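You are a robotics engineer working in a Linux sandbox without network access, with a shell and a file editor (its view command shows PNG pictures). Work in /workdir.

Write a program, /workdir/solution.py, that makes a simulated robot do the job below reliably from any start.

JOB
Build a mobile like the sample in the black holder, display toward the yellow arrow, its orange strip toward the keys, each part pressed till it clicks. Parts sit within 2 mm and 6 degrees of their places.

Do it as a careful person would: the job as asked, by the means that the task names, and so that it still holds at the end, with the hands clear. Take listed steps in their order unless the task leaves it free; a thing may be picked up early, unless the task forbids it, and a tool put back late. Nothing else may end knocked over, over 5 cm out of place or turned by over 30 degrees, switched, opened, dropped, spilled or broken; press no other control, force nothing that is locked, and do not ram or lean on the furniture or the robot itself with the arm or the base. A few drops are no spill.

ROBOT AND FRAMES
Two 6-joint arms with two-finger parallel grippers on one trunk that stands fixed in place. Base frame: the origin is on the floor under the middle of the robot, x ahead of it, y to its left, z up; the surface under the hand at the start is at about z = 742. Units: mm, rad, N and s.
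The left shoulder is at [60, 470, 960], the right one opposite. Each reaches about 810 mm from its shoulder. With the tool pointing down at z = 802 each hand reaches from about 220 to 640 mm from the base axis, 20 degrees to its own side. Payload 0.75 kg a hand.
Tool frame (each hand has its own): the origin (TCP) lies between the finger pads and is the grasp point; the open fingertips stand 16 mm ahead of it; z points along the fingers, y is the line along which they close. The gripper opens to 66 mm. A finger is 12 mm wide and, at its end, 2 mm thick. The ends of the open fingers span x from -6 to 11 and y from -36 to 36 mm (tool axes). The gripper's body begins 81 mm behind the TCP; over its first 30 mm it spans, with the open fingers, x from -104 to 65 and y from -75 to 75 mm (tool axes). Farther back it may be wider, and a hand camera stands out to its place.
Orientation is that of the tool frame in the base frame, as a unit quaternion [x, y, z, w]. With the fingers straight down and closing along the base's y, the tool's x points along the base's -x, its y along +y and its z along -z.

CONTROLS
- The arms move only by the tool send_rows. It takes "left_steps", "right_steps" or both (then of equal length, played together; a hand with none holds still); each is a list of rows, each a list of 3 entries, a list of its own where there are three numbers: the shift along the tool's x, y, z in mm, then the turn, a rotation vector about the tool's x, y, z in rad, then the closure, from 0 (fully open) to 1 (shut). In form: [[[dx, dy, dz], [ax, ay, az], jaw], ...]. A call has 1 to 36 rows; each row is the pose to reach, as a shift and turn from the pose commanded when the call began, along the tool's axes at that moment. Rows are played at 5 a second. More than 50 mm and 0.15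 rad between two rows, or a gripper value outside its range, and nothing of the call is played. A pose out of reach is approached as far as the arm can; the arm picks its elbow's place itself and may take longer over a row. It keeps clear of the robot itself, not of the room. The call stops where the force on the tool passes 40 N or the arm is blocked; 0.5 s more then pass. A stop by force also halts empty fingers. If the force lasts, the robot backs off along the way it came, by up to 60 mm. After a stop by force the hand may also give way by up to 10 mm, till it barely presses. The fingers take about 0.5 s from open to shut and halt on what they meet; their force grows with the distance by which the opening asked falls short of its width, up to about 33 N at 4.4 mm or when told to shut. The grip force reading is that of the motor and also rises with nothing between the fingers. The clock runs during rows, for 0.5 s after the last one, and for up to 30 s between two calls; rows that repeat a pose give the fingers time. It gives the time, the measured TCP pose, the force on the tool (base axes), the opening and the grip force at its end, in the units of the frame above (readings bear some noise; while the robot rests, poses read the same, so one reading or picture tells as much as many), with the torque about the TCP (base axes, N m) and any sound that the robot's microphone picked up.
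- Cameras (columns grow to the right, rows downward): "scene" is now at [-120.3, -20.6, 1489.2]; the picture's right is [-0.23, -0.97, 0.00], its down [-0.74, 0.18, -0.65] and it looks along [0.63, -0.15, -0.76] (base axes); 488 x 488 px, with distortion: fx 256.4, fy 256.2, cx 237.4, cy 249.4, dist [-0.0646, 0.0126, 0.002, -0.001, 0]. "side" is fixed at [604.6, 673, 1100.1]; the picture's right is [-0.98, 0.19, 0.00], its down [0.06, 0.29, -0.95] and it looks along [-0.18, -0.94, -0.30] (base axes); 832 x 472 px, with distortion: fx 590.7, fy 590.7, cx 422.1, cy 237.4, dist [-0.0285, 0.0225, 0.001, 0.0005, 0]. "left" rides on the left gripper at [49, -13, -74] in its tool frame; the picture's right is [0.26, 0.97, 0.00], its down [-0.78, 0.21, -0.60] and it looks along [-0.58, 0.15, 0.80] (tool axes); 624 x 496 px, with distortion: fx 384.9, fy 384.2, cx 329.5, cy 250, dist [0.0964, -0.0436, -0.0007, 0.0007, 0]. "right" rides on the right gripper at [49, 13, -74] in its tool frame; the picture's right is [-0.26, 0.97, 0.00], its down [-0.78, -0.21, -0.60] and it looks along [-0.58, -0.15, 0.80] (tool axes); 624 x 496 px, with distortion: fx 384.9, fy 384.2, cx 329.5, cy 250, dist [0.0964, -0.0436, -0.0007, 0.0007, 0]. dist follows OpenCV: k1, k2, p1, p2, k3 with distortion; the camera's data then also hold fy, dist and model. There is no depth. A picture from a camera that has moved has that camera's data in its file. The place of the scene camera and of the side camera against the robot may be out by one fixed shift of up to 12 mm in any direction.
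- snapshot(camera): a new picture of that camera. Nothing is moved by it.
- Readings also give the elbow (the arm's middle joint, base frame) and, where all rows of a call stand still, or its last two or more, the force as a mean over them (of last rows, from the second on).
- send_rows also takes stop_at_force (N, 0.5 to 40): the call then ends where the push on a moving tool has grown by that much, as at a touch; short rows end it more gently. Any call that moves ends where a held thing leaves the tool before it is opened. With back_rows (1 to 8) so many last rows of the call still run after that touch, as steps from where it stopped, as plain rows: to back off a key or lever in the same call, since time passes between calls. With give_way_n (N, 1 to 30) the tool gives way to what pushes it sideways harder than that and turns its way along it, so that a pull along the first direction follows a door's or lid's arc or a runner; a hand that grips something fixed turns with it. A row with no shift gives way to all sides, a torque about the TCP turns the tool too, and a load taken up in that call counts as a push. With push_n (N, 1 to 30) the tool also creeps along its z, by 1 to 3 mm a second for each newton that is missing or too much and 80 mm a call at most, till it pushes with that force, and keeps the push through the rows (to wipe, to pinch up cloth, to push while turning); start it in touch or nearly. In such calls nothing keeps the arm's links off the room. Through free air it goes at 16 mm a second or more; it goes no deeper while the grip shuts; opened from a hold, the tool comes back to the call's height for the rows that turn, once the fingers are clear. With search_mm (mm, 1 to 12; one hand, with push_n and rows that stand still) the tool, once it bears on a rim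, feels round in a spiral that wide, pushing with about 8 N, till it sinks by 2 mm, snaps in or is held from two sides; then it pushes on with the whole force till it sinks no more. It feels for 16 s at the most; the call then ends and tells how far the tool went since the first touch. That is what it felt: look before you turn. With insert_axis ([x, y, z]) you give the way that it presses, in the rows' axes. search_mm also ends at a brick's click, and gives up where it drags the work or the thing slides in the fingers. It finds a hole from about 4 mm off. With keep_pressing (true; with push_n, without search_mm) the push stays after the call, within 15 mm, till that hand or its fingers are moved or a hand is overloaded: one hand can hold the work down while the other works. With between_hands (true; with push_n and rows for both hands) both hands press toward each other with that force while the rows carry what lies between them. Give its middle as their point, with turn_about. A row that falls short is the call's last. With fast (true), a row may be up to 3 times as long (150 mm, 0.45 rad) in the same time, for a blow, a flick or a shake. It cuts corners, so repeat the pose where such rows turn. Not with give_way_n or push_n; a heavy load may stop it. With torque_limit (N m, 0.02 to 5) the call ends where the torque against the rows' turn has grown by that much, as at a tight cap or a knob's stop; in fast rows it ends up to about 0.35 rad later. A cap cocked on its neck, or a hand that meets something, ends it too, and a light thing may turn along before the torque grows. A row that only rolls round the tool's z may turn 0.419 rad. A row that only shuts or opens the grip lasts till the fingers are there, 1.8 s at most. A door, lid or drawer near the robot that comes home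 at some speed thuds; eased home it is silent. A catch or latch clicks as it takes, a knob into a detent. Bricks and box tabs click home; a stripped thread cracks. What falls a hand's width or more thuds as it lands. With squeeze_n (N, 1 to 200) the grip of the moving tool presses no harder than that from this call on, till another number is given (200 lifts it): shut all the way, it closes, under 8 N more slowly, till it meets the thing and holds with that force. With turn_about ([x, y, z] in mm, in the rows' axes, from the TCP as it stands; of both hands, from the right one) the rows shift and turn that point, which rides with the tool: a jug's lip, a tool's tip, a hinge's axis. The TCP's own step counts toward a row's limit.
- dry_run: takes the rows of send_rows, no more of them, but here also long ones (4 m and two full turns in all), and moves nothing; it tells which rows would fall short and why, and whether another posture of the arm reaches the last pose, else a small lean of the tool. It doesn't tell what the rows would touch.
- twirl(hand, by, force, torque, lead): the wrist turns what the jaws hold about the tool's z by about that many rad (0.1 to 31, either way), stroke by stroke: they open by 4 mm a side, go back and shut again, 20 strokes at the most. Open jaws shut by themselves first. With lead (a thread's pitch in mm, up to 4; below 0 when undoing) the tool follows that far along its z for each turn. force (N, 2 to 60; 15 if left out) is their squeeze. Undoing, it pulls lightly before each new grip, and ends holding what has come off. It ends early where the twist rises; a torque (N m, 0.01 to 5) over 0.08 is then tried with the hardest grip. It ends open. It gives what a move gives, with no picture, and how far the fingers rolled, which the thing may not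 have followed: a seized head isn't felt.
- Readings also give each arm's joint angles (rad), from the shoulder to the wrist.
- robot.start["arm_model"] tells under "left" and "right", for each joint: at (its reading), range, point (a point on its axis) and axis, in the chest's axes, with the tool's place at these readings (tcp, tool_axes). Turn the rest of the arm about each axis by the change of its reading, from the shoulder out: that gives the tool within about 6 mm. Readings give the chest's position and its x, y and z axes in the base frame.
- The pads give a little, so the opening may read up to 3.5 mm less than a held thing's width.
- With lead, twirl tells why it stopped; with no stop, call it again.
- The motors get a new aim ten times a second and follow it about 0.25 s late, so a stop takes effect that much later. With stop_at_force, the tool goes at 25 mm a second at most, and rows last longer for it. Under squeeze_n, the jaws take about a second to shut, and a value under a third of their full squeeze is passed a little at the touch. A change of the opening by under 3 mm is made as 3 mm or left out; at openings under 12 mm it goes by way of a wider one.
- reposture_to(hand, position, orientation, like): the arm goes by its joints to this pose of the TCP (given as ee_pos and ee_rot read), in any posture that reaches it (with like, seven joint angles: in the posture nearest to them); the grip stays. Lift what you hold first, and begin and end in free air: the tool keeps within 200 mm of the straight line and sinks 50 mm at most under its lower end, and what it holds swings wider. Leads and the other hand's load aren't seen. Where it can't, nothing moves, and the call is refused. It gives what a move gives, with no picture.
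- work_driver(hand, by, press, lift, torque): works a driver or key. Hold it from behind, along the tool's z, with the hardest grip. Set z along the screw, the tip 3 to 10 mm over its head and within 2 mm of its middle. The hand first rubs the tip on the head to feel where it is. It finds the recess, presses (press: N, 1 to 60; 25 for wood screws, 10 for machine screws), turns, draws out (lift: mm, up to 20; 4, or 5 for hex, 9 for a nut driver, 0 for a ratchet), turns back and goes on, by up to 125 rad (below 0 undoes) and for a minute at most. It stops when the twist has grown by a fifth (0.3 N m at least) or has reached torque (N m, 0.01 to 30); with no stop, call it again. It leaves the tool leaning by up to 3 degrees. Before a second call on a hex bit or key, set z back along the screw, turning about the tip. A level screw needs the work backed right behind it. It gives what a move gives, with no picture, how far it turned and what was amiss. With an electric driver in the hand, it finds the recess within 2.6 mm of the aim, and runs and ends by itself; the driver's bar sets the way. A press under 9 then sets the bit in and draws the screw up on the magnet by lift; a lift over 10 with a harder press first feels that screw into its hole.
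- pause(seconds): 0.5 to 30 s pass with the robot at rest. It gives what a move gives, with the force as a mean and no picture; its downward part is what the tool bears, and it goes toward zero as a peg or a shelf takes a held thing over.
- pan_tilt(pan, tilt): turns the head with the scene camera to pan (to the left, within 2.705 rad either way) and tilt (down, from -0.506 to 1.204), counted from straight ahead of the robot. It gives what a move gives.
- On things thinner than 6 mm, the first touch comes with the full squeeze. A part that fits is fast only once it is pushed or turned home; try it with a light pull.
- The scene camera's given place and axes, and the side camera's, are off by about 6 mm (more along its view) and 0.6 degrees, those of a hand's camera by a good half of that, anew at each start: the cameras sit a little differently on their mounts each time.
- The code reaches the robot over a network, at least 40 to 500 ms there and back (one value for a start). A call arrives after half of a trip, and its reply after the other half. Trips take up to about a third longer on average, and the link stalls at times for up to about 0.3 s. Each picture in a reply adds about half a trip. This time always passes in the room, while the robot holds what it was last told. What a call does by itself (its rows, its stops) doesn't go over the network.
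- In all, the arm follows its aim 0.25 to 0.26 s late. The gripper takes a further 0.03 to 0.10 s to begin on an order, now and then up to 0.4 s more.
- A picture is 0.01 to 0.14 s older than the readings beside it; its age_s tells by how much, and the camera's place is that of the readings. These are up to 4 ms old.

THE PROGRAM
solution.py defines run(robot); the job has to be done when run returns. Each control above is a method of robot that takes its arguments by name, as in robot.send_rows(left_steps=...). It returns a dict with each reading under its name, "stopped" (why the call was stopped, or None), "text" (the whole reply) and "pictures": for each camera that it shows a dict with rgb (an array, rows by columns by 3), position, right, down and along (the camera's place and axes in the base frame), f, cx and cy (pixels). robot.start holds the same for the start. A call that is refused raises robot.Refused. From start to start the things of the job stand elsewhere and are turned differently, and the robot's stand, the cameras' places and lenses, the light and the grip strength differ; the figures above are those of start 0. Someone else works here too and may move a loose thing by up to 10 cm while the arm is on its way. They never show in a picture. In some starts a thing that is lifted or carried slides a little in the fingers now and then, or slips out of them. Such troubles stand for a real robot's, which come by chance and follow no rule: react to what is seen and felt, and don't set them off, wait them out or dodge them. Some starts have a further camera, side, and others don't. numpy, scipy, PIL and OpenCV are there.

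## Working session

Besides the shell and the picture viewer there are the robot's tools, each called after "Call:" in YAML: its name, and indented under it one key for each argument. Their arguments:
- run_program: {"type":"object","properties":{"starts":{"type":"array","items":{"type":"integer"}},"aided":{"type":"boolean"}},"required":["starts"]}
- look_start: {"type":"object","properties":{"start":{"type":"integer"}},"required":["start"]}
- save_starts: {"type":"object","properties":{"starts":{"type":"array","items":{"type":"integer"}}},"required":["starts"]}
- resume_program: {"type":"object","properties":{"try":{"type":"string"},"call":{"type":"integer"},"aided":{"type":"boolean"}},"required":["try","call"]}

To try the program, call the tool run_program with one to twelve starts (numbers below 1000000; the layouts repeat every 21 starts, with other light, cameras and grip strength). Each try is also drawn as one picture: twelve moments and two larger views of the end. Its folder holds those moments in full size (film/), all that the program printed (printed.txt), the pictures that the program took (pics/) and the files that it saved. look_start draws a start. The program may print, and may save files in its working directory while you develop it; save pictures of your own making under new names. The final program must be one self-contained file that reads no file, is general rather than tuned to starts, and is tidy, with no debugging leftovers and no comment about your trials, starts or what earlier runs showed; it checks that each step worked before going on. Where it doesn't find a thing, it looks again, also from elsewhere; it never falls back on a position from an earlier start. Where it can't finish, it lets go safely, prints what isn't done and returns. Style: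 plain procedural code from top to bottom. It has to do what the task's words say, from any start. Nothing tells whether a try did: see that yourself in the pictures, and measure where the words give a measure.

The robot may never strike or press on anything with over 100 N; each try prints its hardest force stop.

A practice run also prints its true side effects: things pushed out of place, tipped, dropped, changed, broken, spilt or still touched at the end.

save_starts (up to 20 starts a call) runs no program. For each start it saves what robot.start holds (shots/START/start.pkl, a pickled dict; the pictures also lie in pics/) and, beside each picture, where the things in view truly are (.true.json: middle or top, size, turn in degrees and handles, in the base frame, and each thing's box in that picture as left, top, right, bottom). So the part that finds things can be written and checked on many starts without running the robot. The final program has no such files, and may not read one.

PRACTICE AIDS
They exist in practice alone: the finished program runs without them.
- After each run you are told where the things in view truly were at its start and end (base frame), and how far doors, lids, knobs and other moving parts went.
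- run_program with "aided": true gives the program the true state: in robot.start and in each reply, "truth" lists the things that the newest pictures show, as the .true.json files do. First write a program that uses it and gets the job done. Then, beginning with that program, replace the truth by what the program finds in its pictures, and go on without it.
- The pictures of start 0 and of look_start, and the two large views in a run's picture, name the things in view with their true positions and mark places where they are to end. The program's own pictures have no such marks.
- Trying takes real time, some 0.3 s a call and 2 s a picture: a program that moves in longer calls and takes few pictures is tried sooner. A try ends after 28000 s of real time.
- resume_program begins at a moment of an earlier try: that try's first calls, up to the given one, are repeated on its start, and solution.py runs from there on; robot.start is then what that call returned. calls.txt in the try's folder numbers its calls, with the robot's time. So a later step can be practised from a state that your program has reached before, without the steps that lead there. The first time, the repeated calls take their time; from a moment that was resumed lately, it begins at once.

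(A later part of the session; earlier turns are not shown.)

View /workdir/tmp/a.png

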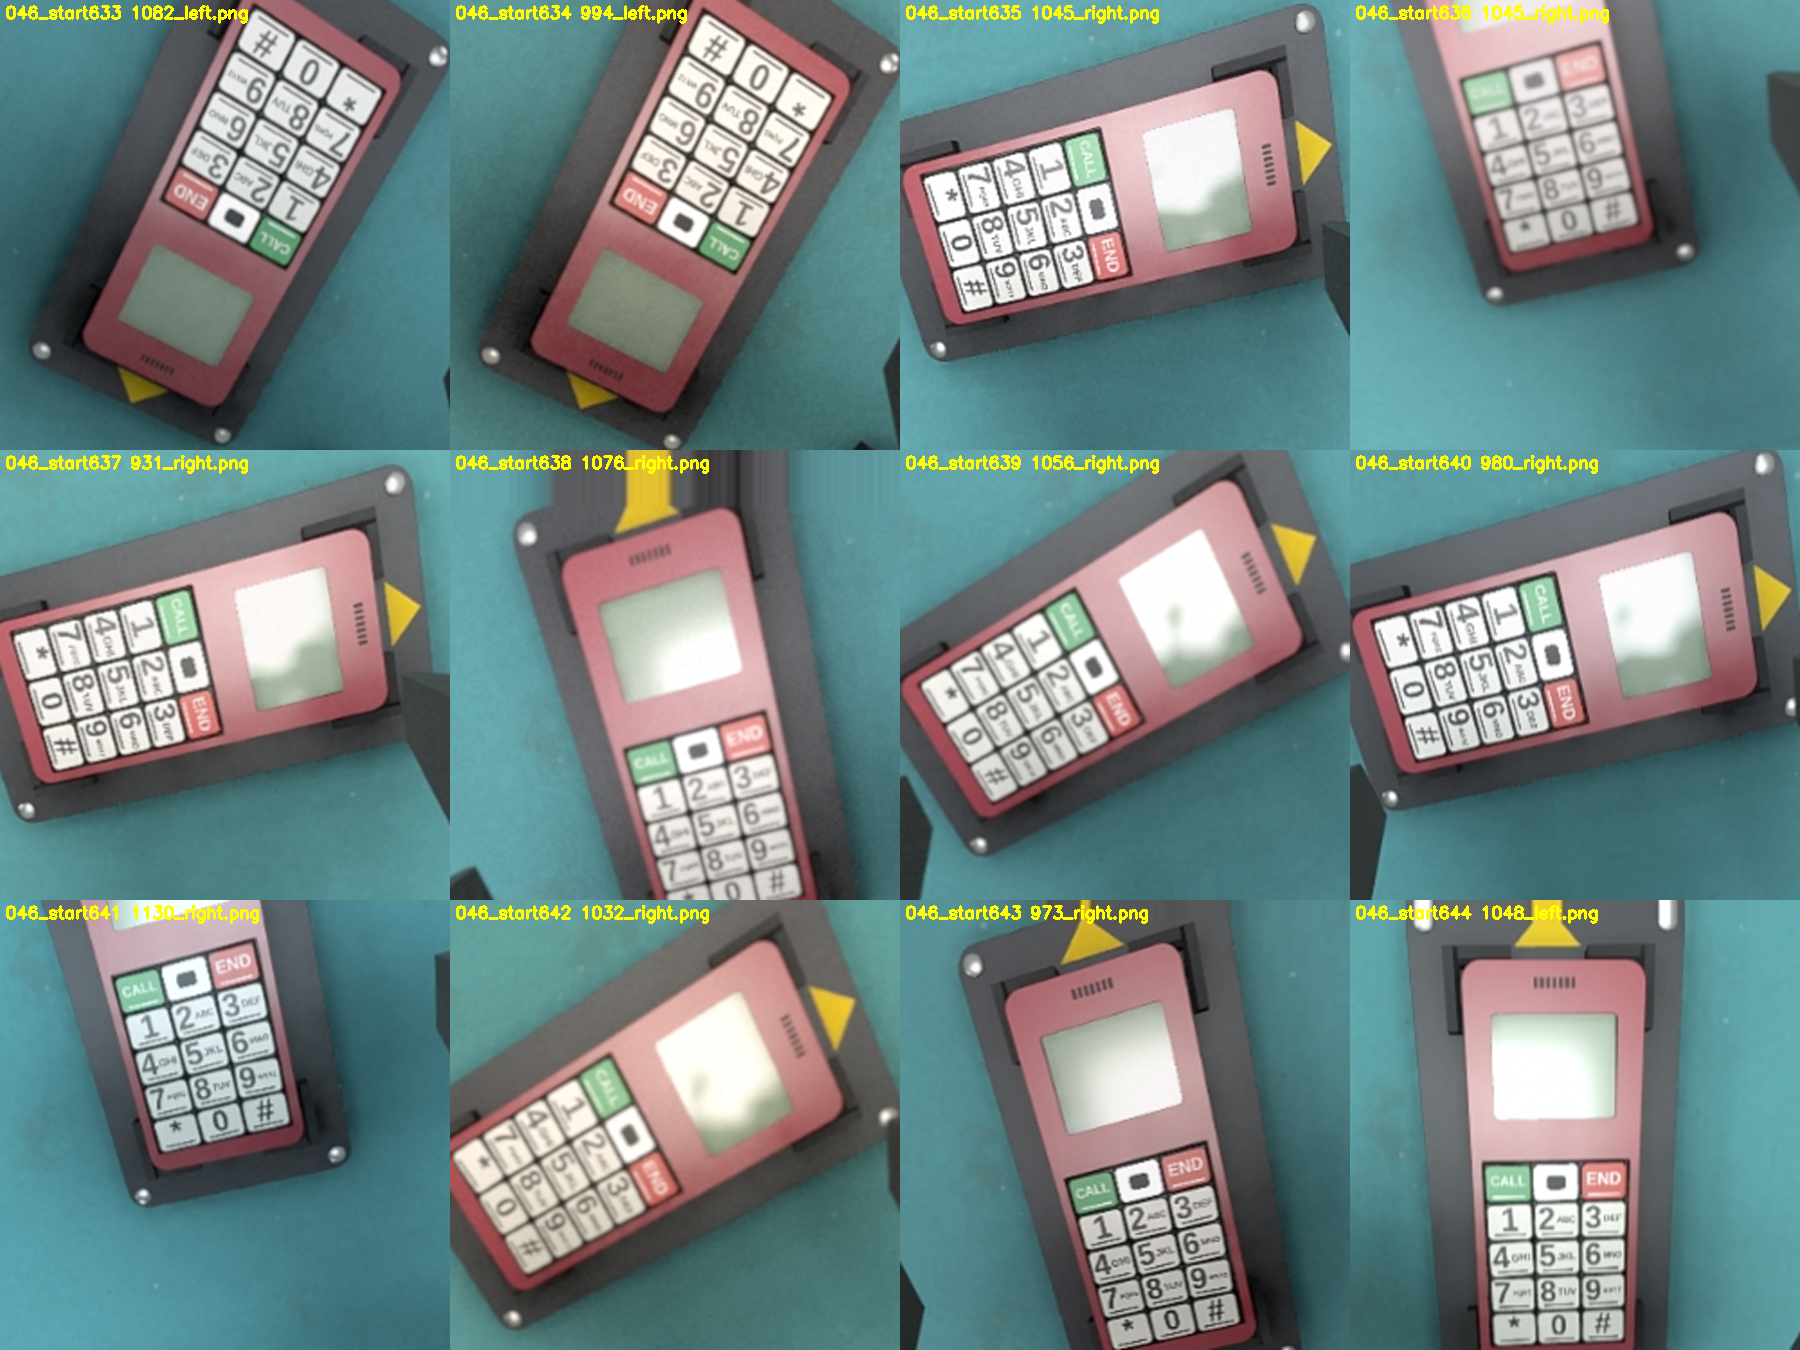

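```bash
cd /workdir && sed -n 560,1150p solution.py
```

```text
                continue
            now = misfits(arm, sightings, arm.errors, numbers)
            slopes = np.stack([misfits(arm, sightings, arm.errors + nudge[:12], numbers + nudge[12:]) - now
                               for nudge in np.eye(16) * 1e-5], -1) / 1e-5
            for one, miss, slope in zip(sightings, now, slopes):
                one.misfit = np.linalg.norm(miss)
                block = np.zeros((6, total + 1))
                block[:, 12 * order:12 * order + 12], block[:, -1] = slope[:, :12], miss
                if one.place:
                    block[:, first_place + 4 * one.place.index + np.arange(4)] = slope[:, 12:]
                blocks.append(block / np.hypot(1, one.misfit / 4))
        system = np.vstack(blocks)
        normal = system.T @ system
        step = -np.linalg.solve(normal[:-1, :-1], normal[:-1, -1])
        for order, arm in enumerate(arms):
            arm.errors = arm.errors + step[12 * order:12 * order + 12]
        job.mat_z += step[first_place - 1]
        for place, change in zip(job.places, step[first_place:].reshape(-1, 4)):
            place.numbers = place.numbers + change


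# ---------------------------------------------------------------- room to move

JOINT_RANGE = np.array([(-2.5, 2.5), (-1.75, -0.143), (0.25, 2.6), (-1.5, 1.5), (0.3, 2.1), (-2.92, 2.92)])
HOVER = 35.0
GRIPPER_POINTS = np.vstack([lattice((-18, -76, -105), (24, 76, -78), (2, 11, 2)),  # finger rail
                            lattice((-115, -24, -135), (-25, 24, -90), (6, 3, 2)),  # bracket
                            lattice((36, -28, -100), (65, 28, -66), (2, 4, 2)),  # camera
                            lattice((-40, -40, -215), (40, 40, -140), (3, 3, 3))])  # wrist
FINGER_SECTIONS = ((16, -2.5, 9.2, 2.5), (12, -3, 10, 4), (8, -4, 11, 6), (0, -5, 13, 9), (-20, -12, 20, 16),
                   (-50, -22, 33, 27), (-66, -18, 27, 30))
FINGER_POINTS = np.array([(x, y, z) for z, low, high, thick in FINGER_SECTIONS
                          for x in (low, (low + high) / 2, high) for y in (0, thick)])


def box(pose, low, high):
    return np.linalg.inv(pose @ frame(np.add(low, high) / 2)), np.subtract(high, low) / 2


def part_boxes(part):
    """The room a part takes, with the body's fixed key and the holder's brackets."""
    pose, (width, length, height) = pose_of(part.place), SIZES[part.kind]
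    boxes = [box(pose, (-width / 2, -length / 2, 0), (width / 2, length / 2, height))]
    if part.kind == "body":
        boxes += [box(pose, (-7.5, -5.7, 0), (7.5, 5.7, 14))]
    if part.kind == "holder":
        boxes += [box(pose, (x, y, 0), (x + 22, y + 25, 22)) for x in (-34.5, 12.5) for y in (-72, 47)]
    return boxes


def deck_box():
    return box(np.eye(4), (-400, -700, 775), (187, 700, 840))


def furniture(job, with_walls=True):
    """Boxes for the robot's deck and, once the holder is known, for the sample's stand, the cartons and the walls."""
    if not job.holder.place:
        return [deck_box()]
    holder = pose_of(job.holder.place)
    slope = holder @ frame((0, 150, 0), X * np.radians(52))
    walls = [box(holder, (SIDE_WALL, -900, 0), (900, 900, 900)), box(holder, (-900, BACK_WALL, 0), (900, 900, 900))]
    return [deck_box(), box(slope, (-48, 0, -90), (48, 178, 3)), box(slope, (-30, 28, 0), (30, 170, 18)),
            box(holder, (430, 115, -5), (SIDE_WALL, BACK_WALL, 170))] + walls * with_walls


def obstacles(job, without=None):
    """Boxes for what lies on the mat."""
    boxes = [one for part in [job.holder, *job.parts.values()] if part.place and part is not without
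             for one in part_boxes(part)]
    if job.rest and not (without and without.place is job.rest):
        boxes += [box(pose_of(job.rest), (-40, -15, -REST_HEIGHT), (40, 15, 0))]
    return boxes


def gaps(points, boxes):
    """Each point's distance from the nearest box; below 0 inside one."""
    poses, halves = np.array([one[0] for one in boxes]), np.array([one[1] for one in boxes])
    beyond = abs(points @ poses[:, :3, :3].transpose(0, 2, 1) + poses[:, None, :3, 3]) - halves[:, None]
    return (np.linalg.norm(beyond.clip(0), axis=2) + beyond.max(2).clip(None, 0)).min(0)


def gap(points, boxes):
    return gaps(np.atleast_2d(points), boxes).min()


def hand_points(tool, width):
    fingers = FINGER_POINTS + Y * width / 2
    return moved(tool, np.vstack([GRIPPER_POINTS, fingers, fingers * (1, -1, 1)]))


def part_points(part, pose, low=0.0, high=1.0):
    """Points all over a part, at two shares of its height."""
    return moved(pose, lattice((-0.5, -0.5, low), (0.5, 0.5, high), (5, 9, 2)) * SIZES[part.kind])


def tool_pose(point, heading, lean, held=TIP):
    """Tool pose that puts its point held at the given point, camera side toward the heading.

    With lean above 0 the fingers point toward the heading, and the camera looks more from above.
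    """
    return frame(point, Z * heading) @ frame(turn=Y * -lean) @ frame(turn=X * np.pi) @ frame(-np.asarray(held))


def joints_for(arm, tool):
    """The joint readings at which the tool truly has this pose."""
    return inverse(arm.hand, tool) - arm.errors[:6]


def within_range(joints):
    return ((joints > JOINT_RANGE[:, 0]) & (joints < JOINT_RANGE[:, 1])).all()


def tool_now(arm):
    return true_tool(arm, arm.joints)


def hovering(tool):
    """Where the tool waits above this pose. With its camera side low it draws back too, to keep the spot in view."""
    back = HOVER * max(0.0, -tool[2, 0])
    return raised(tool, HOVER - back) @ frame(-Z * back)


# ---------------------------------------------------------------- motion

FRICTION = np.array([3.5, 10, 10, 2.5, 1.5, 5.5]) / 1000
COMPLIANCE = np.array([4.0, 4.0, 3.8, 12, 9, 12]) * 1e-6
SLIDING_STRAIN = 0.0135
FINE_JOINTS = [1, 3, 4, 5]
AT_SHOULDER = np.eye(6)[1]


class Trouble(Exception):
    """A step did not work out; the text says which."""


def sag(joints):
    """How far the joints come to rest below their command under the arm's weight."""
    upper, fore = np.cos(joints[1]), np.cos(joints[1] + joints[2])
    return np.array([0, 16 + 23 * upper - 11 * fore, 23 * fore - 12, 0, 0, 0]) / 1000


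def strain(arm):
    """How far the command of shoulder and elbow lies below where they have got to, as an angle at the shoulder."""
    return (inverse(arm.hand, arm.command) + sag(arm.joints) - arm.joints)[1:3] @ (1, 0.4)


def listen(job, reply):
    """Count the catches that were heard to take and to let go."""
    sounds = reply["text"].partition("heard:")[2]
    job.clicks, job.pops = job.clicks + sounds.count("snap"), job.pops + sounds.count("pop")
    if "pop" in sounds:
        job.popped_at = min((tool_now(arm) @ frame(TIP) for arm in job.arms.values()), key=lambda tip: tip[2, 3])


def take_reading(job, reply):
    for arm in job.arms.values():
        arm.joints, arm.width = inverse(arm.hand, read_pose(reply, arm.hand)), reply[arm.hand + "_width"]
        arm.posture = list(reply[arm.hand + "_joint angles"])
    listen(job, reply)


def lose_load(job, arm):
    """Note where the held part was lost. Over its seat, it has most likely fallen into it."""
    part, pose, arm.load = arm.load.part, tool_now(arm) @ arm.load.pose, None
    job.lost_at[part.name], seat = frame(np.r_[pose[:2, 3], job.mat_z], Z * yaw_of(pose)), seat_of(job, part)
    if np.hypot(*step_between(seat, pose)[:2]) < 5:
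        part.place, part.presses = new_place(job, raised(seat, PROUD[part.kind]), None), 0
    raise Trouble(f"the {part.name} slipped out of the fingers")


def anchor(job, arm):
    """Give the arm an absolute command, so that later rows count from a known pose; over many calls it drifts."""
    arm.command, arm.calls = forward(arm.hand, arm.joints - sag(arm.joints)), 0
    turn = Rotation.from_matrix(arm.command[:3, :3]).as_quat()
    try:
        take_reading(job, job.robot.reposture_to(hand=arm.hand, position=arm.command[:3, 3].tolist(),
                                                 orientation=turn.tolist(), like=arm.posture))
    except job.robot.Refused:
        arm.command = forward(arm.hand, arm.joints)


def send_path(job, arm, waypoints, pace=40.0, rest=0):
    """Command the joints through these waypoints, at most pace mm a row, and hold the last for rest rows."""
    poses, joints = [], inverse(arm.hand, arm.command)
    for waypoint in waypoints:
        for count in range(1, 200):
            leg = forward(arm.hand, np.linspace(joints, waypoint, count + 1))
            shifts, turns = np.linalg.norm(step_between(leg[:-1], leg[1:]).reshape(-1, 2, 3), axis=2).max(0)
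            if shifts < pace and turns < 0.14:
                break
        poses.extend(leg[1:])
        joints = waypoint
    poses += poses[-1:] * rest
    for chunk in np.array_split(np.array(poses), (len(poses) + 19) // 20):
        rows = [[step[:3].tolist(), step[3:].tolist(), arm.jaw] for step in step_between(arm.command, chunk)]
        try:
            reply = job.robot.send_rows(**{arm.hand + "_steps": rows}, squeeze_n=arm.squeeze)
        except job.robot.Refused as refusal:
            raise Trouble(f"a move of the {arm.hand} arm was refused: {refusal}") from None
        take_reading(job, reply)
        arm.command, arm.calls = chunk[-1], arm.calls + 1
        if reply["stopped"] or "out of reach" in reply["text"]:
            anchor(job, arm)
        if arm.load and arm.width < EMPTY:
            lose_load(job, arm)
        if reply["stopped"]:
            raise Trouble(f"the {arm.hand} arm was stopped: {reply['stopped']}")


def drive(job, arm, waypoints, **options):
    """Go through these joint readings, allowing for sag and friction; the slack is taken up first."""
    commands = []
    for before, joints in zip([arm.joints, *waypoints], waypoints):
        way = np.clip((joints - before) / 0.002, -1, 1)
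        commands += [stop - sag(stop) + way * FRICTION for stop in ([joints] if commands else [before, joints])]
    send_path(job, arm, commands, **options)


def off_walls(job, arm, joints):
    """These joint readings with the wrist drawn in as far as the hand needs to pass the walls."""
    if not job.holder.place:
        return joints
    holder, tool = pose_of(job.holder.place), true_tool(arm, joints)
    farthest = moved(np.linalg.inv(holder), hand_points(tool, OPEN)).max(0)[:2]
    excess = (farthest + 25 - (SIDE_WALL, BACK_WALL)).clip(0)
    return np.r_[joints_for(arm, frame(-holder[:3, :2] @ excess) @ tool)[:3], joints[3:]]


def lift_needed(job, arm, joints):
    """How far the shoulder has to rise from these joint readings for the hand and its load to pass over everything."""
    tall, low = furniture(job, with_walls=False), obstacles(job) or [deck_box()]
    for lift in np.arange(0, 0.61, 0.015):
        tool = true_tool(arm, joints - lift * AT_SHOULDER)
        points = hand_points(tool, OPEN)
        if arm.load:
            points = np.vstack([points, part_points(arm.load.part, tool @ arm.load.pose)])
        if min(points[:, 2].min() - job.mat_z, gap(points, tall)) > 30 and gap(points, low) > 22:
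            break
    return lift


def travel(job, arm, goal, **options):
    """Go to these joint readings, clear of the walls and lifted at the shoulder wherever the hand would be too low."""
    span = abs(goal - arm.joints) / (0.06, 0.06, 0.1, 0.13, 0.13, 0.13)
    path = np.linspace(arm.joints, goal, int(span.max()) + 2)
    for joints in path[1:-1]:
        joints[:] = off_walls(job, arm, joints)
    lifts = np.array([0] + [lift_needed(job, arm, joints) for joints in path[1:-1]] + [0])
    stops = np.arange(len(path))
    path[:, 1] -= (lifts - 0.05 * abs(stops - stops[:, None])).max(1)
    drive(job, arm, [*path, goal], **options)


def move_to(job, arm, tool, rest=1):
    """Go a short way, slowly and straight, to this true tool pose."""
    drive(job, arm, [joints_for(arm, tool)], pace=12, rest=rest)


def withdraw(job, arm):
    """Rise from the work; empty fingers open once they are clear of it."""
    start = tool_now(arm)
    if not arm.load:
        move_to(job, arm, raised(start, 14), rest=0)
        arm.jaw = 0.0
    move_to(job, arm, raised(start, HOVER), rest=2)


def set_opening(job, arm, width):
    """Move the fingers, with the strain off the shoulder so that the hand stays where it is."""
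    arm.jaw = float(np.clip(1 - width / OPEN, 0, 1))
    send_path(job, arm, [inverse(arm.hand, arm.command) - AT_SHOULDER * (strain(arm) - 0.002)], rest=3)


def point_slopes(arm, point):
    """How a point of the tool (3 rows) and the tool's yaw (1 row) change with each joint."""
    tools = true_tool(arm, arm.joints + np.vstack([np.zeros(6), 1e-5 * np.eye(6)])) @ frame(point)
    turns = Rotation.from_matrix(tools[1:, :3, :3] @ tools[0, :3, :3].T).as_rotvec()
    return np.vstack([(tools[1:, :3, 3] - tools[0, :3, 3]).T, turns[:, 2]]) / 1e-5


def miss_of(arm, tool, point):
    """The shift and yaw that would bring a point of the tool to where this pose has it."""
    now = tool_now(arm)
    return np.r_[moved(tool, point) - moved(now, point), yaw_of(tool @ np.linalg.inv(now))]


def fine_step(arm, point, change):
    """Joint steps for a small shift and yaw. Waist and elbow stick too much for them and are left out."""
    step = np.zeros(6)
    step[FINE_JOINTS] = np.linalg.solve(point_slopes(arm, point)[:, FINE_JOINTS], change)
    return step


def lower(job, arm, tool, point, tolerance):
    """Lower a point of the tool the last millimetres to where this pose has it, or till the hand bears on something.

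    The shoulder never turns back, as it would jump. Gives what is still missing.
    """
    touch, low = max(strain(arm), SLIDING_STRAIN) + 0.011, False
    for _ in range(12):
        miss = miss_of(arm, tool, point)
        low = miss[2] > (-1.0 if low else -0.5)
        if strain(arm) > touch or (low and np.hypot(*miss[:2]) < tolerance and abs(miss[3]) < 0.015):
            break
        miss[2] = 0 if low else max(miss[2], -5)
        step = fine_step(arm, point, miss * (0.8, 0.8, 0.7, 1))
        step[1] = min(0, 0.002 - strain(arm)) if low else max(step[1], 0) + max(SLIDING_STRAIN - 0.002 - strain(arm), 0)
        send_path(job, arm, [inverse(arm.hand, arm.command) + step], rest=1)
    return miss_of(arm, tool, point)


def push(job, arm, point, forces):
    """Bear down with a point of the tool that is in touch, through these forces (N), a row each."""
    torques = -point_slopes(arm, point)[2]
    slack = np.clip(torques / 100, -1, 1) * FRICTION * (1, 0.7, 0.3, 1, 1, 1)
    touching = arm.joints - sag(arm.joints) + slack
    send_path(job, arm, [touching + COMPLIANCE * torques * force for force in forces], rest=1)


def slide(job, arm, tool, point, tolerance):
    """Slide a point of the tool that bears on something to where this pose has it."""
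    for _ in range(6):
        miss = miss_of(arm, tool, point) * (1, 1, 0, 1)
        if np.hypot(*miss[:2]) < tolerance and abs(miss[3]) < 0.012:
            break
        send_path(job, arm, [inverse(arm.hand, arm.command) + fine_step(arm, point, miss)], rest=1)


def park(job, arm):
    side = np.sign(SHOULDER[arm.hand][1])
    goal = joints_for(arm, tool_pose((330, 400 * side, 990), np.pi, 0))
    if abs(goal - arm.joints).max() > 0.1:
        travel(job, arm, goal)


def go_to(job, arm, joints):
    """Bring this arm to rest at these joint readings, with the other one out of its way."""
    for other in job.arms.values():
        if other is not arm:
            park(job, other)
    if not arm.load:
        arm.jaw, arm.squeeze = 0.0, FULL_SQUEEZE
        if arm.calls > 50:
            anchor(job, arm)
    travel(job, arm, joints, rest=2)


# ---------------------------------------------------------------- finding the parts

LOOSE_PLAY = (10, 10, 20, 0.1, 0.1, 0.1)
CLOSE_PLAY = (2, 2, 1, 0.01, 0.01, 0.03)
FINGER_PLAY = (4, 4, 4, 0.01, 0.01, 0.01)
CLEAR_RAY = np.array([0, -0.27, 0.963])


def new_part(name):
    """A part's state: where it lies (None if unknown or held), and the last picture that showed it there."""
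    return Record(name=name, kind="cap" if name in KEY_PLACES else name, place=None, seen=None, seated=False,
                  presses=0, setbacks=0, effort=0)


def model_for(job, view, part):
    """A large part's edges and the view as it serves for them. What sits on the body hides most of its own."""
    if part.kind == "body" and job.parts["display"].seated:
        return np.vstack([EDGES["body"][EDGES["body"][:, 1] > 55], SEATED_SCREEN]), without_glare(view)
    return EDGES[part.kind], without_glare(view) if part.kind == "display" else view


def look(job, arm):
    reply = job.robot.snapshot(camera=arm.hand)
    listen(job, reply)
    return new_view(arm, reply["pictures"][arm.hand])


def sightings_of(job, arm):
    return [one for one in job.sightings if one.arm is arm and one.place]


def sight_fingers(job, view):
    """Tie the camera to the open fingertips. What lies behind them can mislead, so two pictures have to agree."""
    arm = view.arm
    fit = max((fit_edges(view, finger_edges(arm), np.linalg.inv(arm.mount @ frame(shift)), FINGER_PLAY, (5, 3, 1, 1),
                         masked=False) for shift in lattice((-4, -4, -8), (4, 4, 8), (2, 2, 3))),
              key=lambda fit: fit.share)
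    if fit.share > 0.8:
        arm.finger_fits.append(new_sighting(view, fit, "fingers", None))
        alike = [one for one in arm.finger_fits if distance(one.pose, fit.pose) < 0.4]
        if len(alike) > 1:
            job.sightings, arm.knows_fingers = job.sightings + alike, True
            calibrate(job)


def sight_load(job, view):
    """Measure how the held part sits in the fingers, and take it out of the picture."""
    arm, load = view.arm, view.arm.load
    if load.part.kind == "cap":
        tool = true_tool(arm, view.joints)
        match = seek_cap(view, tool @ load.pose, load.part.name)
        pose, load.sure = np.linalg.inv(tool) @ match.pose, convinces(view, match, 0.75)
    else:
        edges, plain = model_for(job, view, load.part)
        fit = fit_edges(plain, edges, np.linalg.inv(true_mount(arm)) @ load.pose,
                        (2, 2, 2, 0.05, 0.05, 0.05), (4, 3, 2, 1, 1))
        pose, load.sure = fit and true_mount(arm) @ fit.pose, fit and fit.share > LEAST_SHARE[load.part.kind] - 0.1
    if load.sure:
        load.pose = pose
    mask_out(view, part_points(load.part, load.pose, -0.2, 1.2))


def on_bench(job, point):
    """Whether a point lies where loose parts can be."""
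    if not job.holder.place:
        return True
    x, y, _ = moved(np.linalg.inv(pose_of(job.holder.place)), point)
    return abs(x) < MAT_SIDE + 110 and MAT_FRONT - 20 < y < BACK_WALL and point[0] > 150


def floor_at(job, pose):
    """The height above the mat of what lies under this pose: the mat itself or the bare table beside it."""
    beside = job.holder.place and abs(step_between(pose_of(job.holder.place), pose)[0]) > MAT_SIDE
    return -MAT_THICKNESS if beside else 0.0


def blocked(job, view, point):
    """Whether furniture lies between the camera and the point."""
    return gap(np.linspace(point, true_camera(view)[:3, 3], 30), furniture(job, with_walls=False)) < 3


def cap_in_sight(view, part, pose):
    pose = np.linalg.inv(true_camera(view)) @ pose
    return np.linalg.norm(pose[:3, 3]) < 350 and in_sight(view, part_points(part, pose, 1)).all()


def cap_evidence(view, pose, seat, match):
    """A matched cap as equations for the pose, in the camera's frame, of the thing that has it at this seat."""
    points = np.array([(x, y, CAP_SIZE[2]) for x in (-4, 4) for y in (-3, 3)] * 2)
    normals = np.repeat(np.eye(2), 4, axis=0)
    pixels, slopes = pixel_slopes(view, pose, points + seat, normals)
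    target = project(view, moved(np.linalg.inv(true_camera(view)) @ match.pose, points))
    return np.c_[slopes, ((target - pixels) * normals).sum(1)]


def joint_fit(pose, evidence):
    return Record(pose=pose, evidence=np.linalg.qr(np.vstack(evidence), mode="r")[:6])


def find_phone(job, view):
    """A fit of the body in the holder, by its own marks and those of the parts seated on it, or None."""
    body, camera = pose_of(job.parts["body"].place), true_camera(view)
    plain = in_sight(without_glare(view), moved(np.linalg.inv(camera) @ body, SEATED_SCREEN[:, :3]))
    edges = np.vstack([EDGES["body"], SEATED_SCREEN[plain & job.parts["display"].seated]])
    points = moved(body, edges[:, :3])
    rays = (camera[:3, 3] - points) / (camera[2, 3] - points[:, 2:])
    boxes = obstacles(job, job.holder)
    edges = edges[np.all([gaps(points + rise * rays, boxes) > 0.7 for rise in (1, 3, 5, 7, 9)], axis=0)]
    pose, evidence = np.linalg.inv(camera) @ body, []
    fit = fit_edges(view, edges, pose, CLOSE_PLAY, (2, 1, 1)) if len(edges) else None
    if fit and fit.share > 0.8:
        pose, evidence = fit.pose, [fit.evidence]
    for key, seat in KEY_PLACES.items():
        guess = camera @ pose @ frame(seat)
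        if job.parts[key].seated and cap_in_sight(view, job.parts[key], guess):
            match = fit_cap(view, guess, key)
            if match.score > 0.88:
                evidence.append(cap_evidence(view, pose, seat, match))
                job.parts[key].seen = view
    return joint_fit(pose, evidence) if evidence else None


def may_be_keypad(job, pose):
    """The body's empty keypad and orange strip can pass for a display that is turned round."""
    body = job.parts["body"]
    if not body.place:
        return True
    offset = step_between(pose_of(body.place), pose)
    return np.hypot(*offset[:2]) < 20 and abs(offset[5]) > 2.7


def may_lie_at(job, view, part, pose):
    """Whether a large part can lie and be seen in this pose. Only one that was lost can be tilted."""
    level = pose[2, 2] > (0.85 if part.name in job.lost_at else 0.97)
    return (level and on_bench(job, pose[:3, 3]) and not blocked(job, view, pose[:3, 3])
            and not (part.kind == "display" and may_be_keypad(job, pose)))


def search_part(job, view, part, centre, size):
    """Search a square of the mat for one of the large parts."""
    camera, (edges, view) = true_camera(view), model_for(job, view, part)
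    heights = (-10, 0, 10, 22) if part.name in job.lost_at else (0,)
    if len(sightings_of(job, view.arm)) < 3:
        heights = (-20, 0, 20)
    guesses = [search_edges(view, edges, centre + Z * height, size) for height in heights]
    fits = [fit_edges(view, edges, np.linalg.inv(camera) @ guess, LOOSE_PLAY, (8, 4, 2, 1, 1)) for guess in guesses]
    least = LEAST_SHARE[part.kind]
    fits = [fit for fit in fits if fit and fit.share > least and fit.seen > least * (0.65 if part.place else 0.88)]
    fits = [fit for fit in fits if may_lie_at(job, view, part, camera @ fit.pose)]
    return max(fits, key=lambda fit: fit.seen, default=None)


def find_large(job, view, part):
    """A fit of the holder or of the loose body, display or cover in this picture, or None."""
    camera, (edges, plain) = true_camera(view), model_for(job, view, part)
    if not part.place:
        ray = camera[:3, :3] @ CLEAR_RAY
        level = job.mat_z + REST_HEIGHT * (part.kind == "display")
        return search_part(job, view, part, camera[:3, 3] + ray * (level - camera[2, 3]) / ray[2], 500)
    guess = np.linalg.inv(camera) @ pose_of(part.place)
    if in_sight(plain, moved(guess, edges[:, :3])).mean() < 0.45:
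        return None
    fit = fit_edges(plain, edges, guess, CLOSE_PLAY, (3, 2, 1, 1))
    if fit and fit.share > LEAST_SHARE[part.kind]:
        return fit
    return search_part(job, view, part, part.place.numbers[:3], 260)


def mat_spots(job, view, but=()):
    """Poses on the mat where the picture shows something like a keycap, apart from all known parts but these."""
    known = [part_points(part, pose_of(part.place)) for part in job.parts.values()
             if part.place and part.name not in but]
    taken = furniture(job)
    if job.holder.place:
        known += [moved(pose_of(job.holder.place), lattice((-450, MAT_FRONT - 60, 0), (450, MAT_FRONT, 0), (2, 2, 1)))]
        taken += part_boxes(job.holder)
    return [raised(spot, floor_at(job, spot)) for spot in cap_spots(view, job.mat_z, known) for point in [spot[:3, 3]]
            if distance(spot, true_camera(view)) < 350 and on_bench(job, point) and not blocked(job, view, point)
            and gap(point + 4 * Z, taken) > 0]


def holder_spots(job, view):
    """Poses on the holder and the phone where something has come to lie since the overview, if this is its like."""
    before, spots = job.overview, []
    if before and before.arm is view.arm and abs(before.joints - view.joints).max() < 0.03:
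        body = pose_of(job.parts["body"].place)
        floors = obstacles(job) + [box(body, (-25, -59, 0), (25, 7, 9.2))]
        for patch in changes(before, view, body @ frame(Z * 12), (105, 185)):
            ray = along_rays(view, patch[:3, 3], job.mat_z + np.arange(45, 3.2, -0.25)[:, None])
            middle = ray[np.argmax(np.r_[gaps(ray[:-1], floors) < 3.3, True])]
            spots.append(frame(middle - 3.3 * Z, Z * yaw_of(patch)))
    return spots


def find_caps(job, view, caps):
    """Fits of those of these keycaps that can be read in this picture, by key."""
    camera, matches = true_camera(view), {}
    for part in caps:
        if part.place and cap_in_sight(view, part, pose_of(part.place)):
            match = seek_cap(view, pose_of(part.place), part.name)
            if convinces(view, match, 0.85):
                matches[part.name] = match
    open_keys = [part.name for part in caps if part.name not in matches]
    seats = [seat_of(job, part) for part in caps if part.name in open_keys and part.name in job.lost_at
             and job.parts["body"].seated and cap_in_sight(view, part, seat_of(job, part))]
    for spot in mat_spots(job, view, open_keys) + holder_spots(job, view) + seats if open_keys else []:
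        match = read_cap(view, spot[:3, 3])
        if match.key in open_keys and convinces(view, match, 0.89):
            matches[match.key] = match
    poses = {key: np.linalg.inv(camera) @ match.pose for key, match in matches.items()}
    return {key: joint_fit(pose, [cap_evidence(view, pose, 0, matches[key])]) for key, pose in poses.items()}


def place_seen(job, view, fit, part):
    """A new place for a part that this fit shows: on the mat, on the display's rest, or wherever it has fallen."""
    pose = true_camera(view) @ fit.pose
    height = pose[2, 3] - job.mat_z
    if part.name in job.lost_at and (height > 2.5 or pose[2, 2] < 0.999):
        return new_place(job, pose, None)
    on_rest = part.kind == "display" and (not job.rest or height > REST_HEIGHT / 2)
    return new_place(job, pose, REST_HEIGHT if on_rest else floor_at(job, pose))


def observe(job, arm):
    """Take a picture and enter what it shows into the map; a part that lies elsewhere now gets a new place."""
    view, body = look(job, arm), job.parts["body"]
    arm.looks.append(view.joints)
    if arm.load:
        sight_load(job, view)
    elif not arm.knows_fingers:
        sight_fingers(job, view)
    loose = [part for part in job.parts.values() if not part.seated and (part.place or not arm.load)]
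    found = [(part, find_large(job, view, part)) for part in loose if part.kind != "cap"]
    if body.seated:
        found += [(body, find_phone(job, view))]
    elif not body.place or body.place.height == 0:
        found += [(job.holder, find_large(job, view, job.holder))]
    if len(sightings_of(job, arm)) >= 2:
        caps = find_caps(job, view, [part for part in loose if part.kind == "cap"])
        found += [(job.parts[key], fit) for key, fit in caps.items()]
    entries = [(part, fit, new_sighting(view, fit, part.kind, part.place or place_seen(job, view, fit, part)))
               for part, fit in found if fit]
    job.sightings += [sighting for _, _, sighting in entries]
    calibrate(job, 5 if len(sightings_of(job, arm)) < 25 else 2)
```

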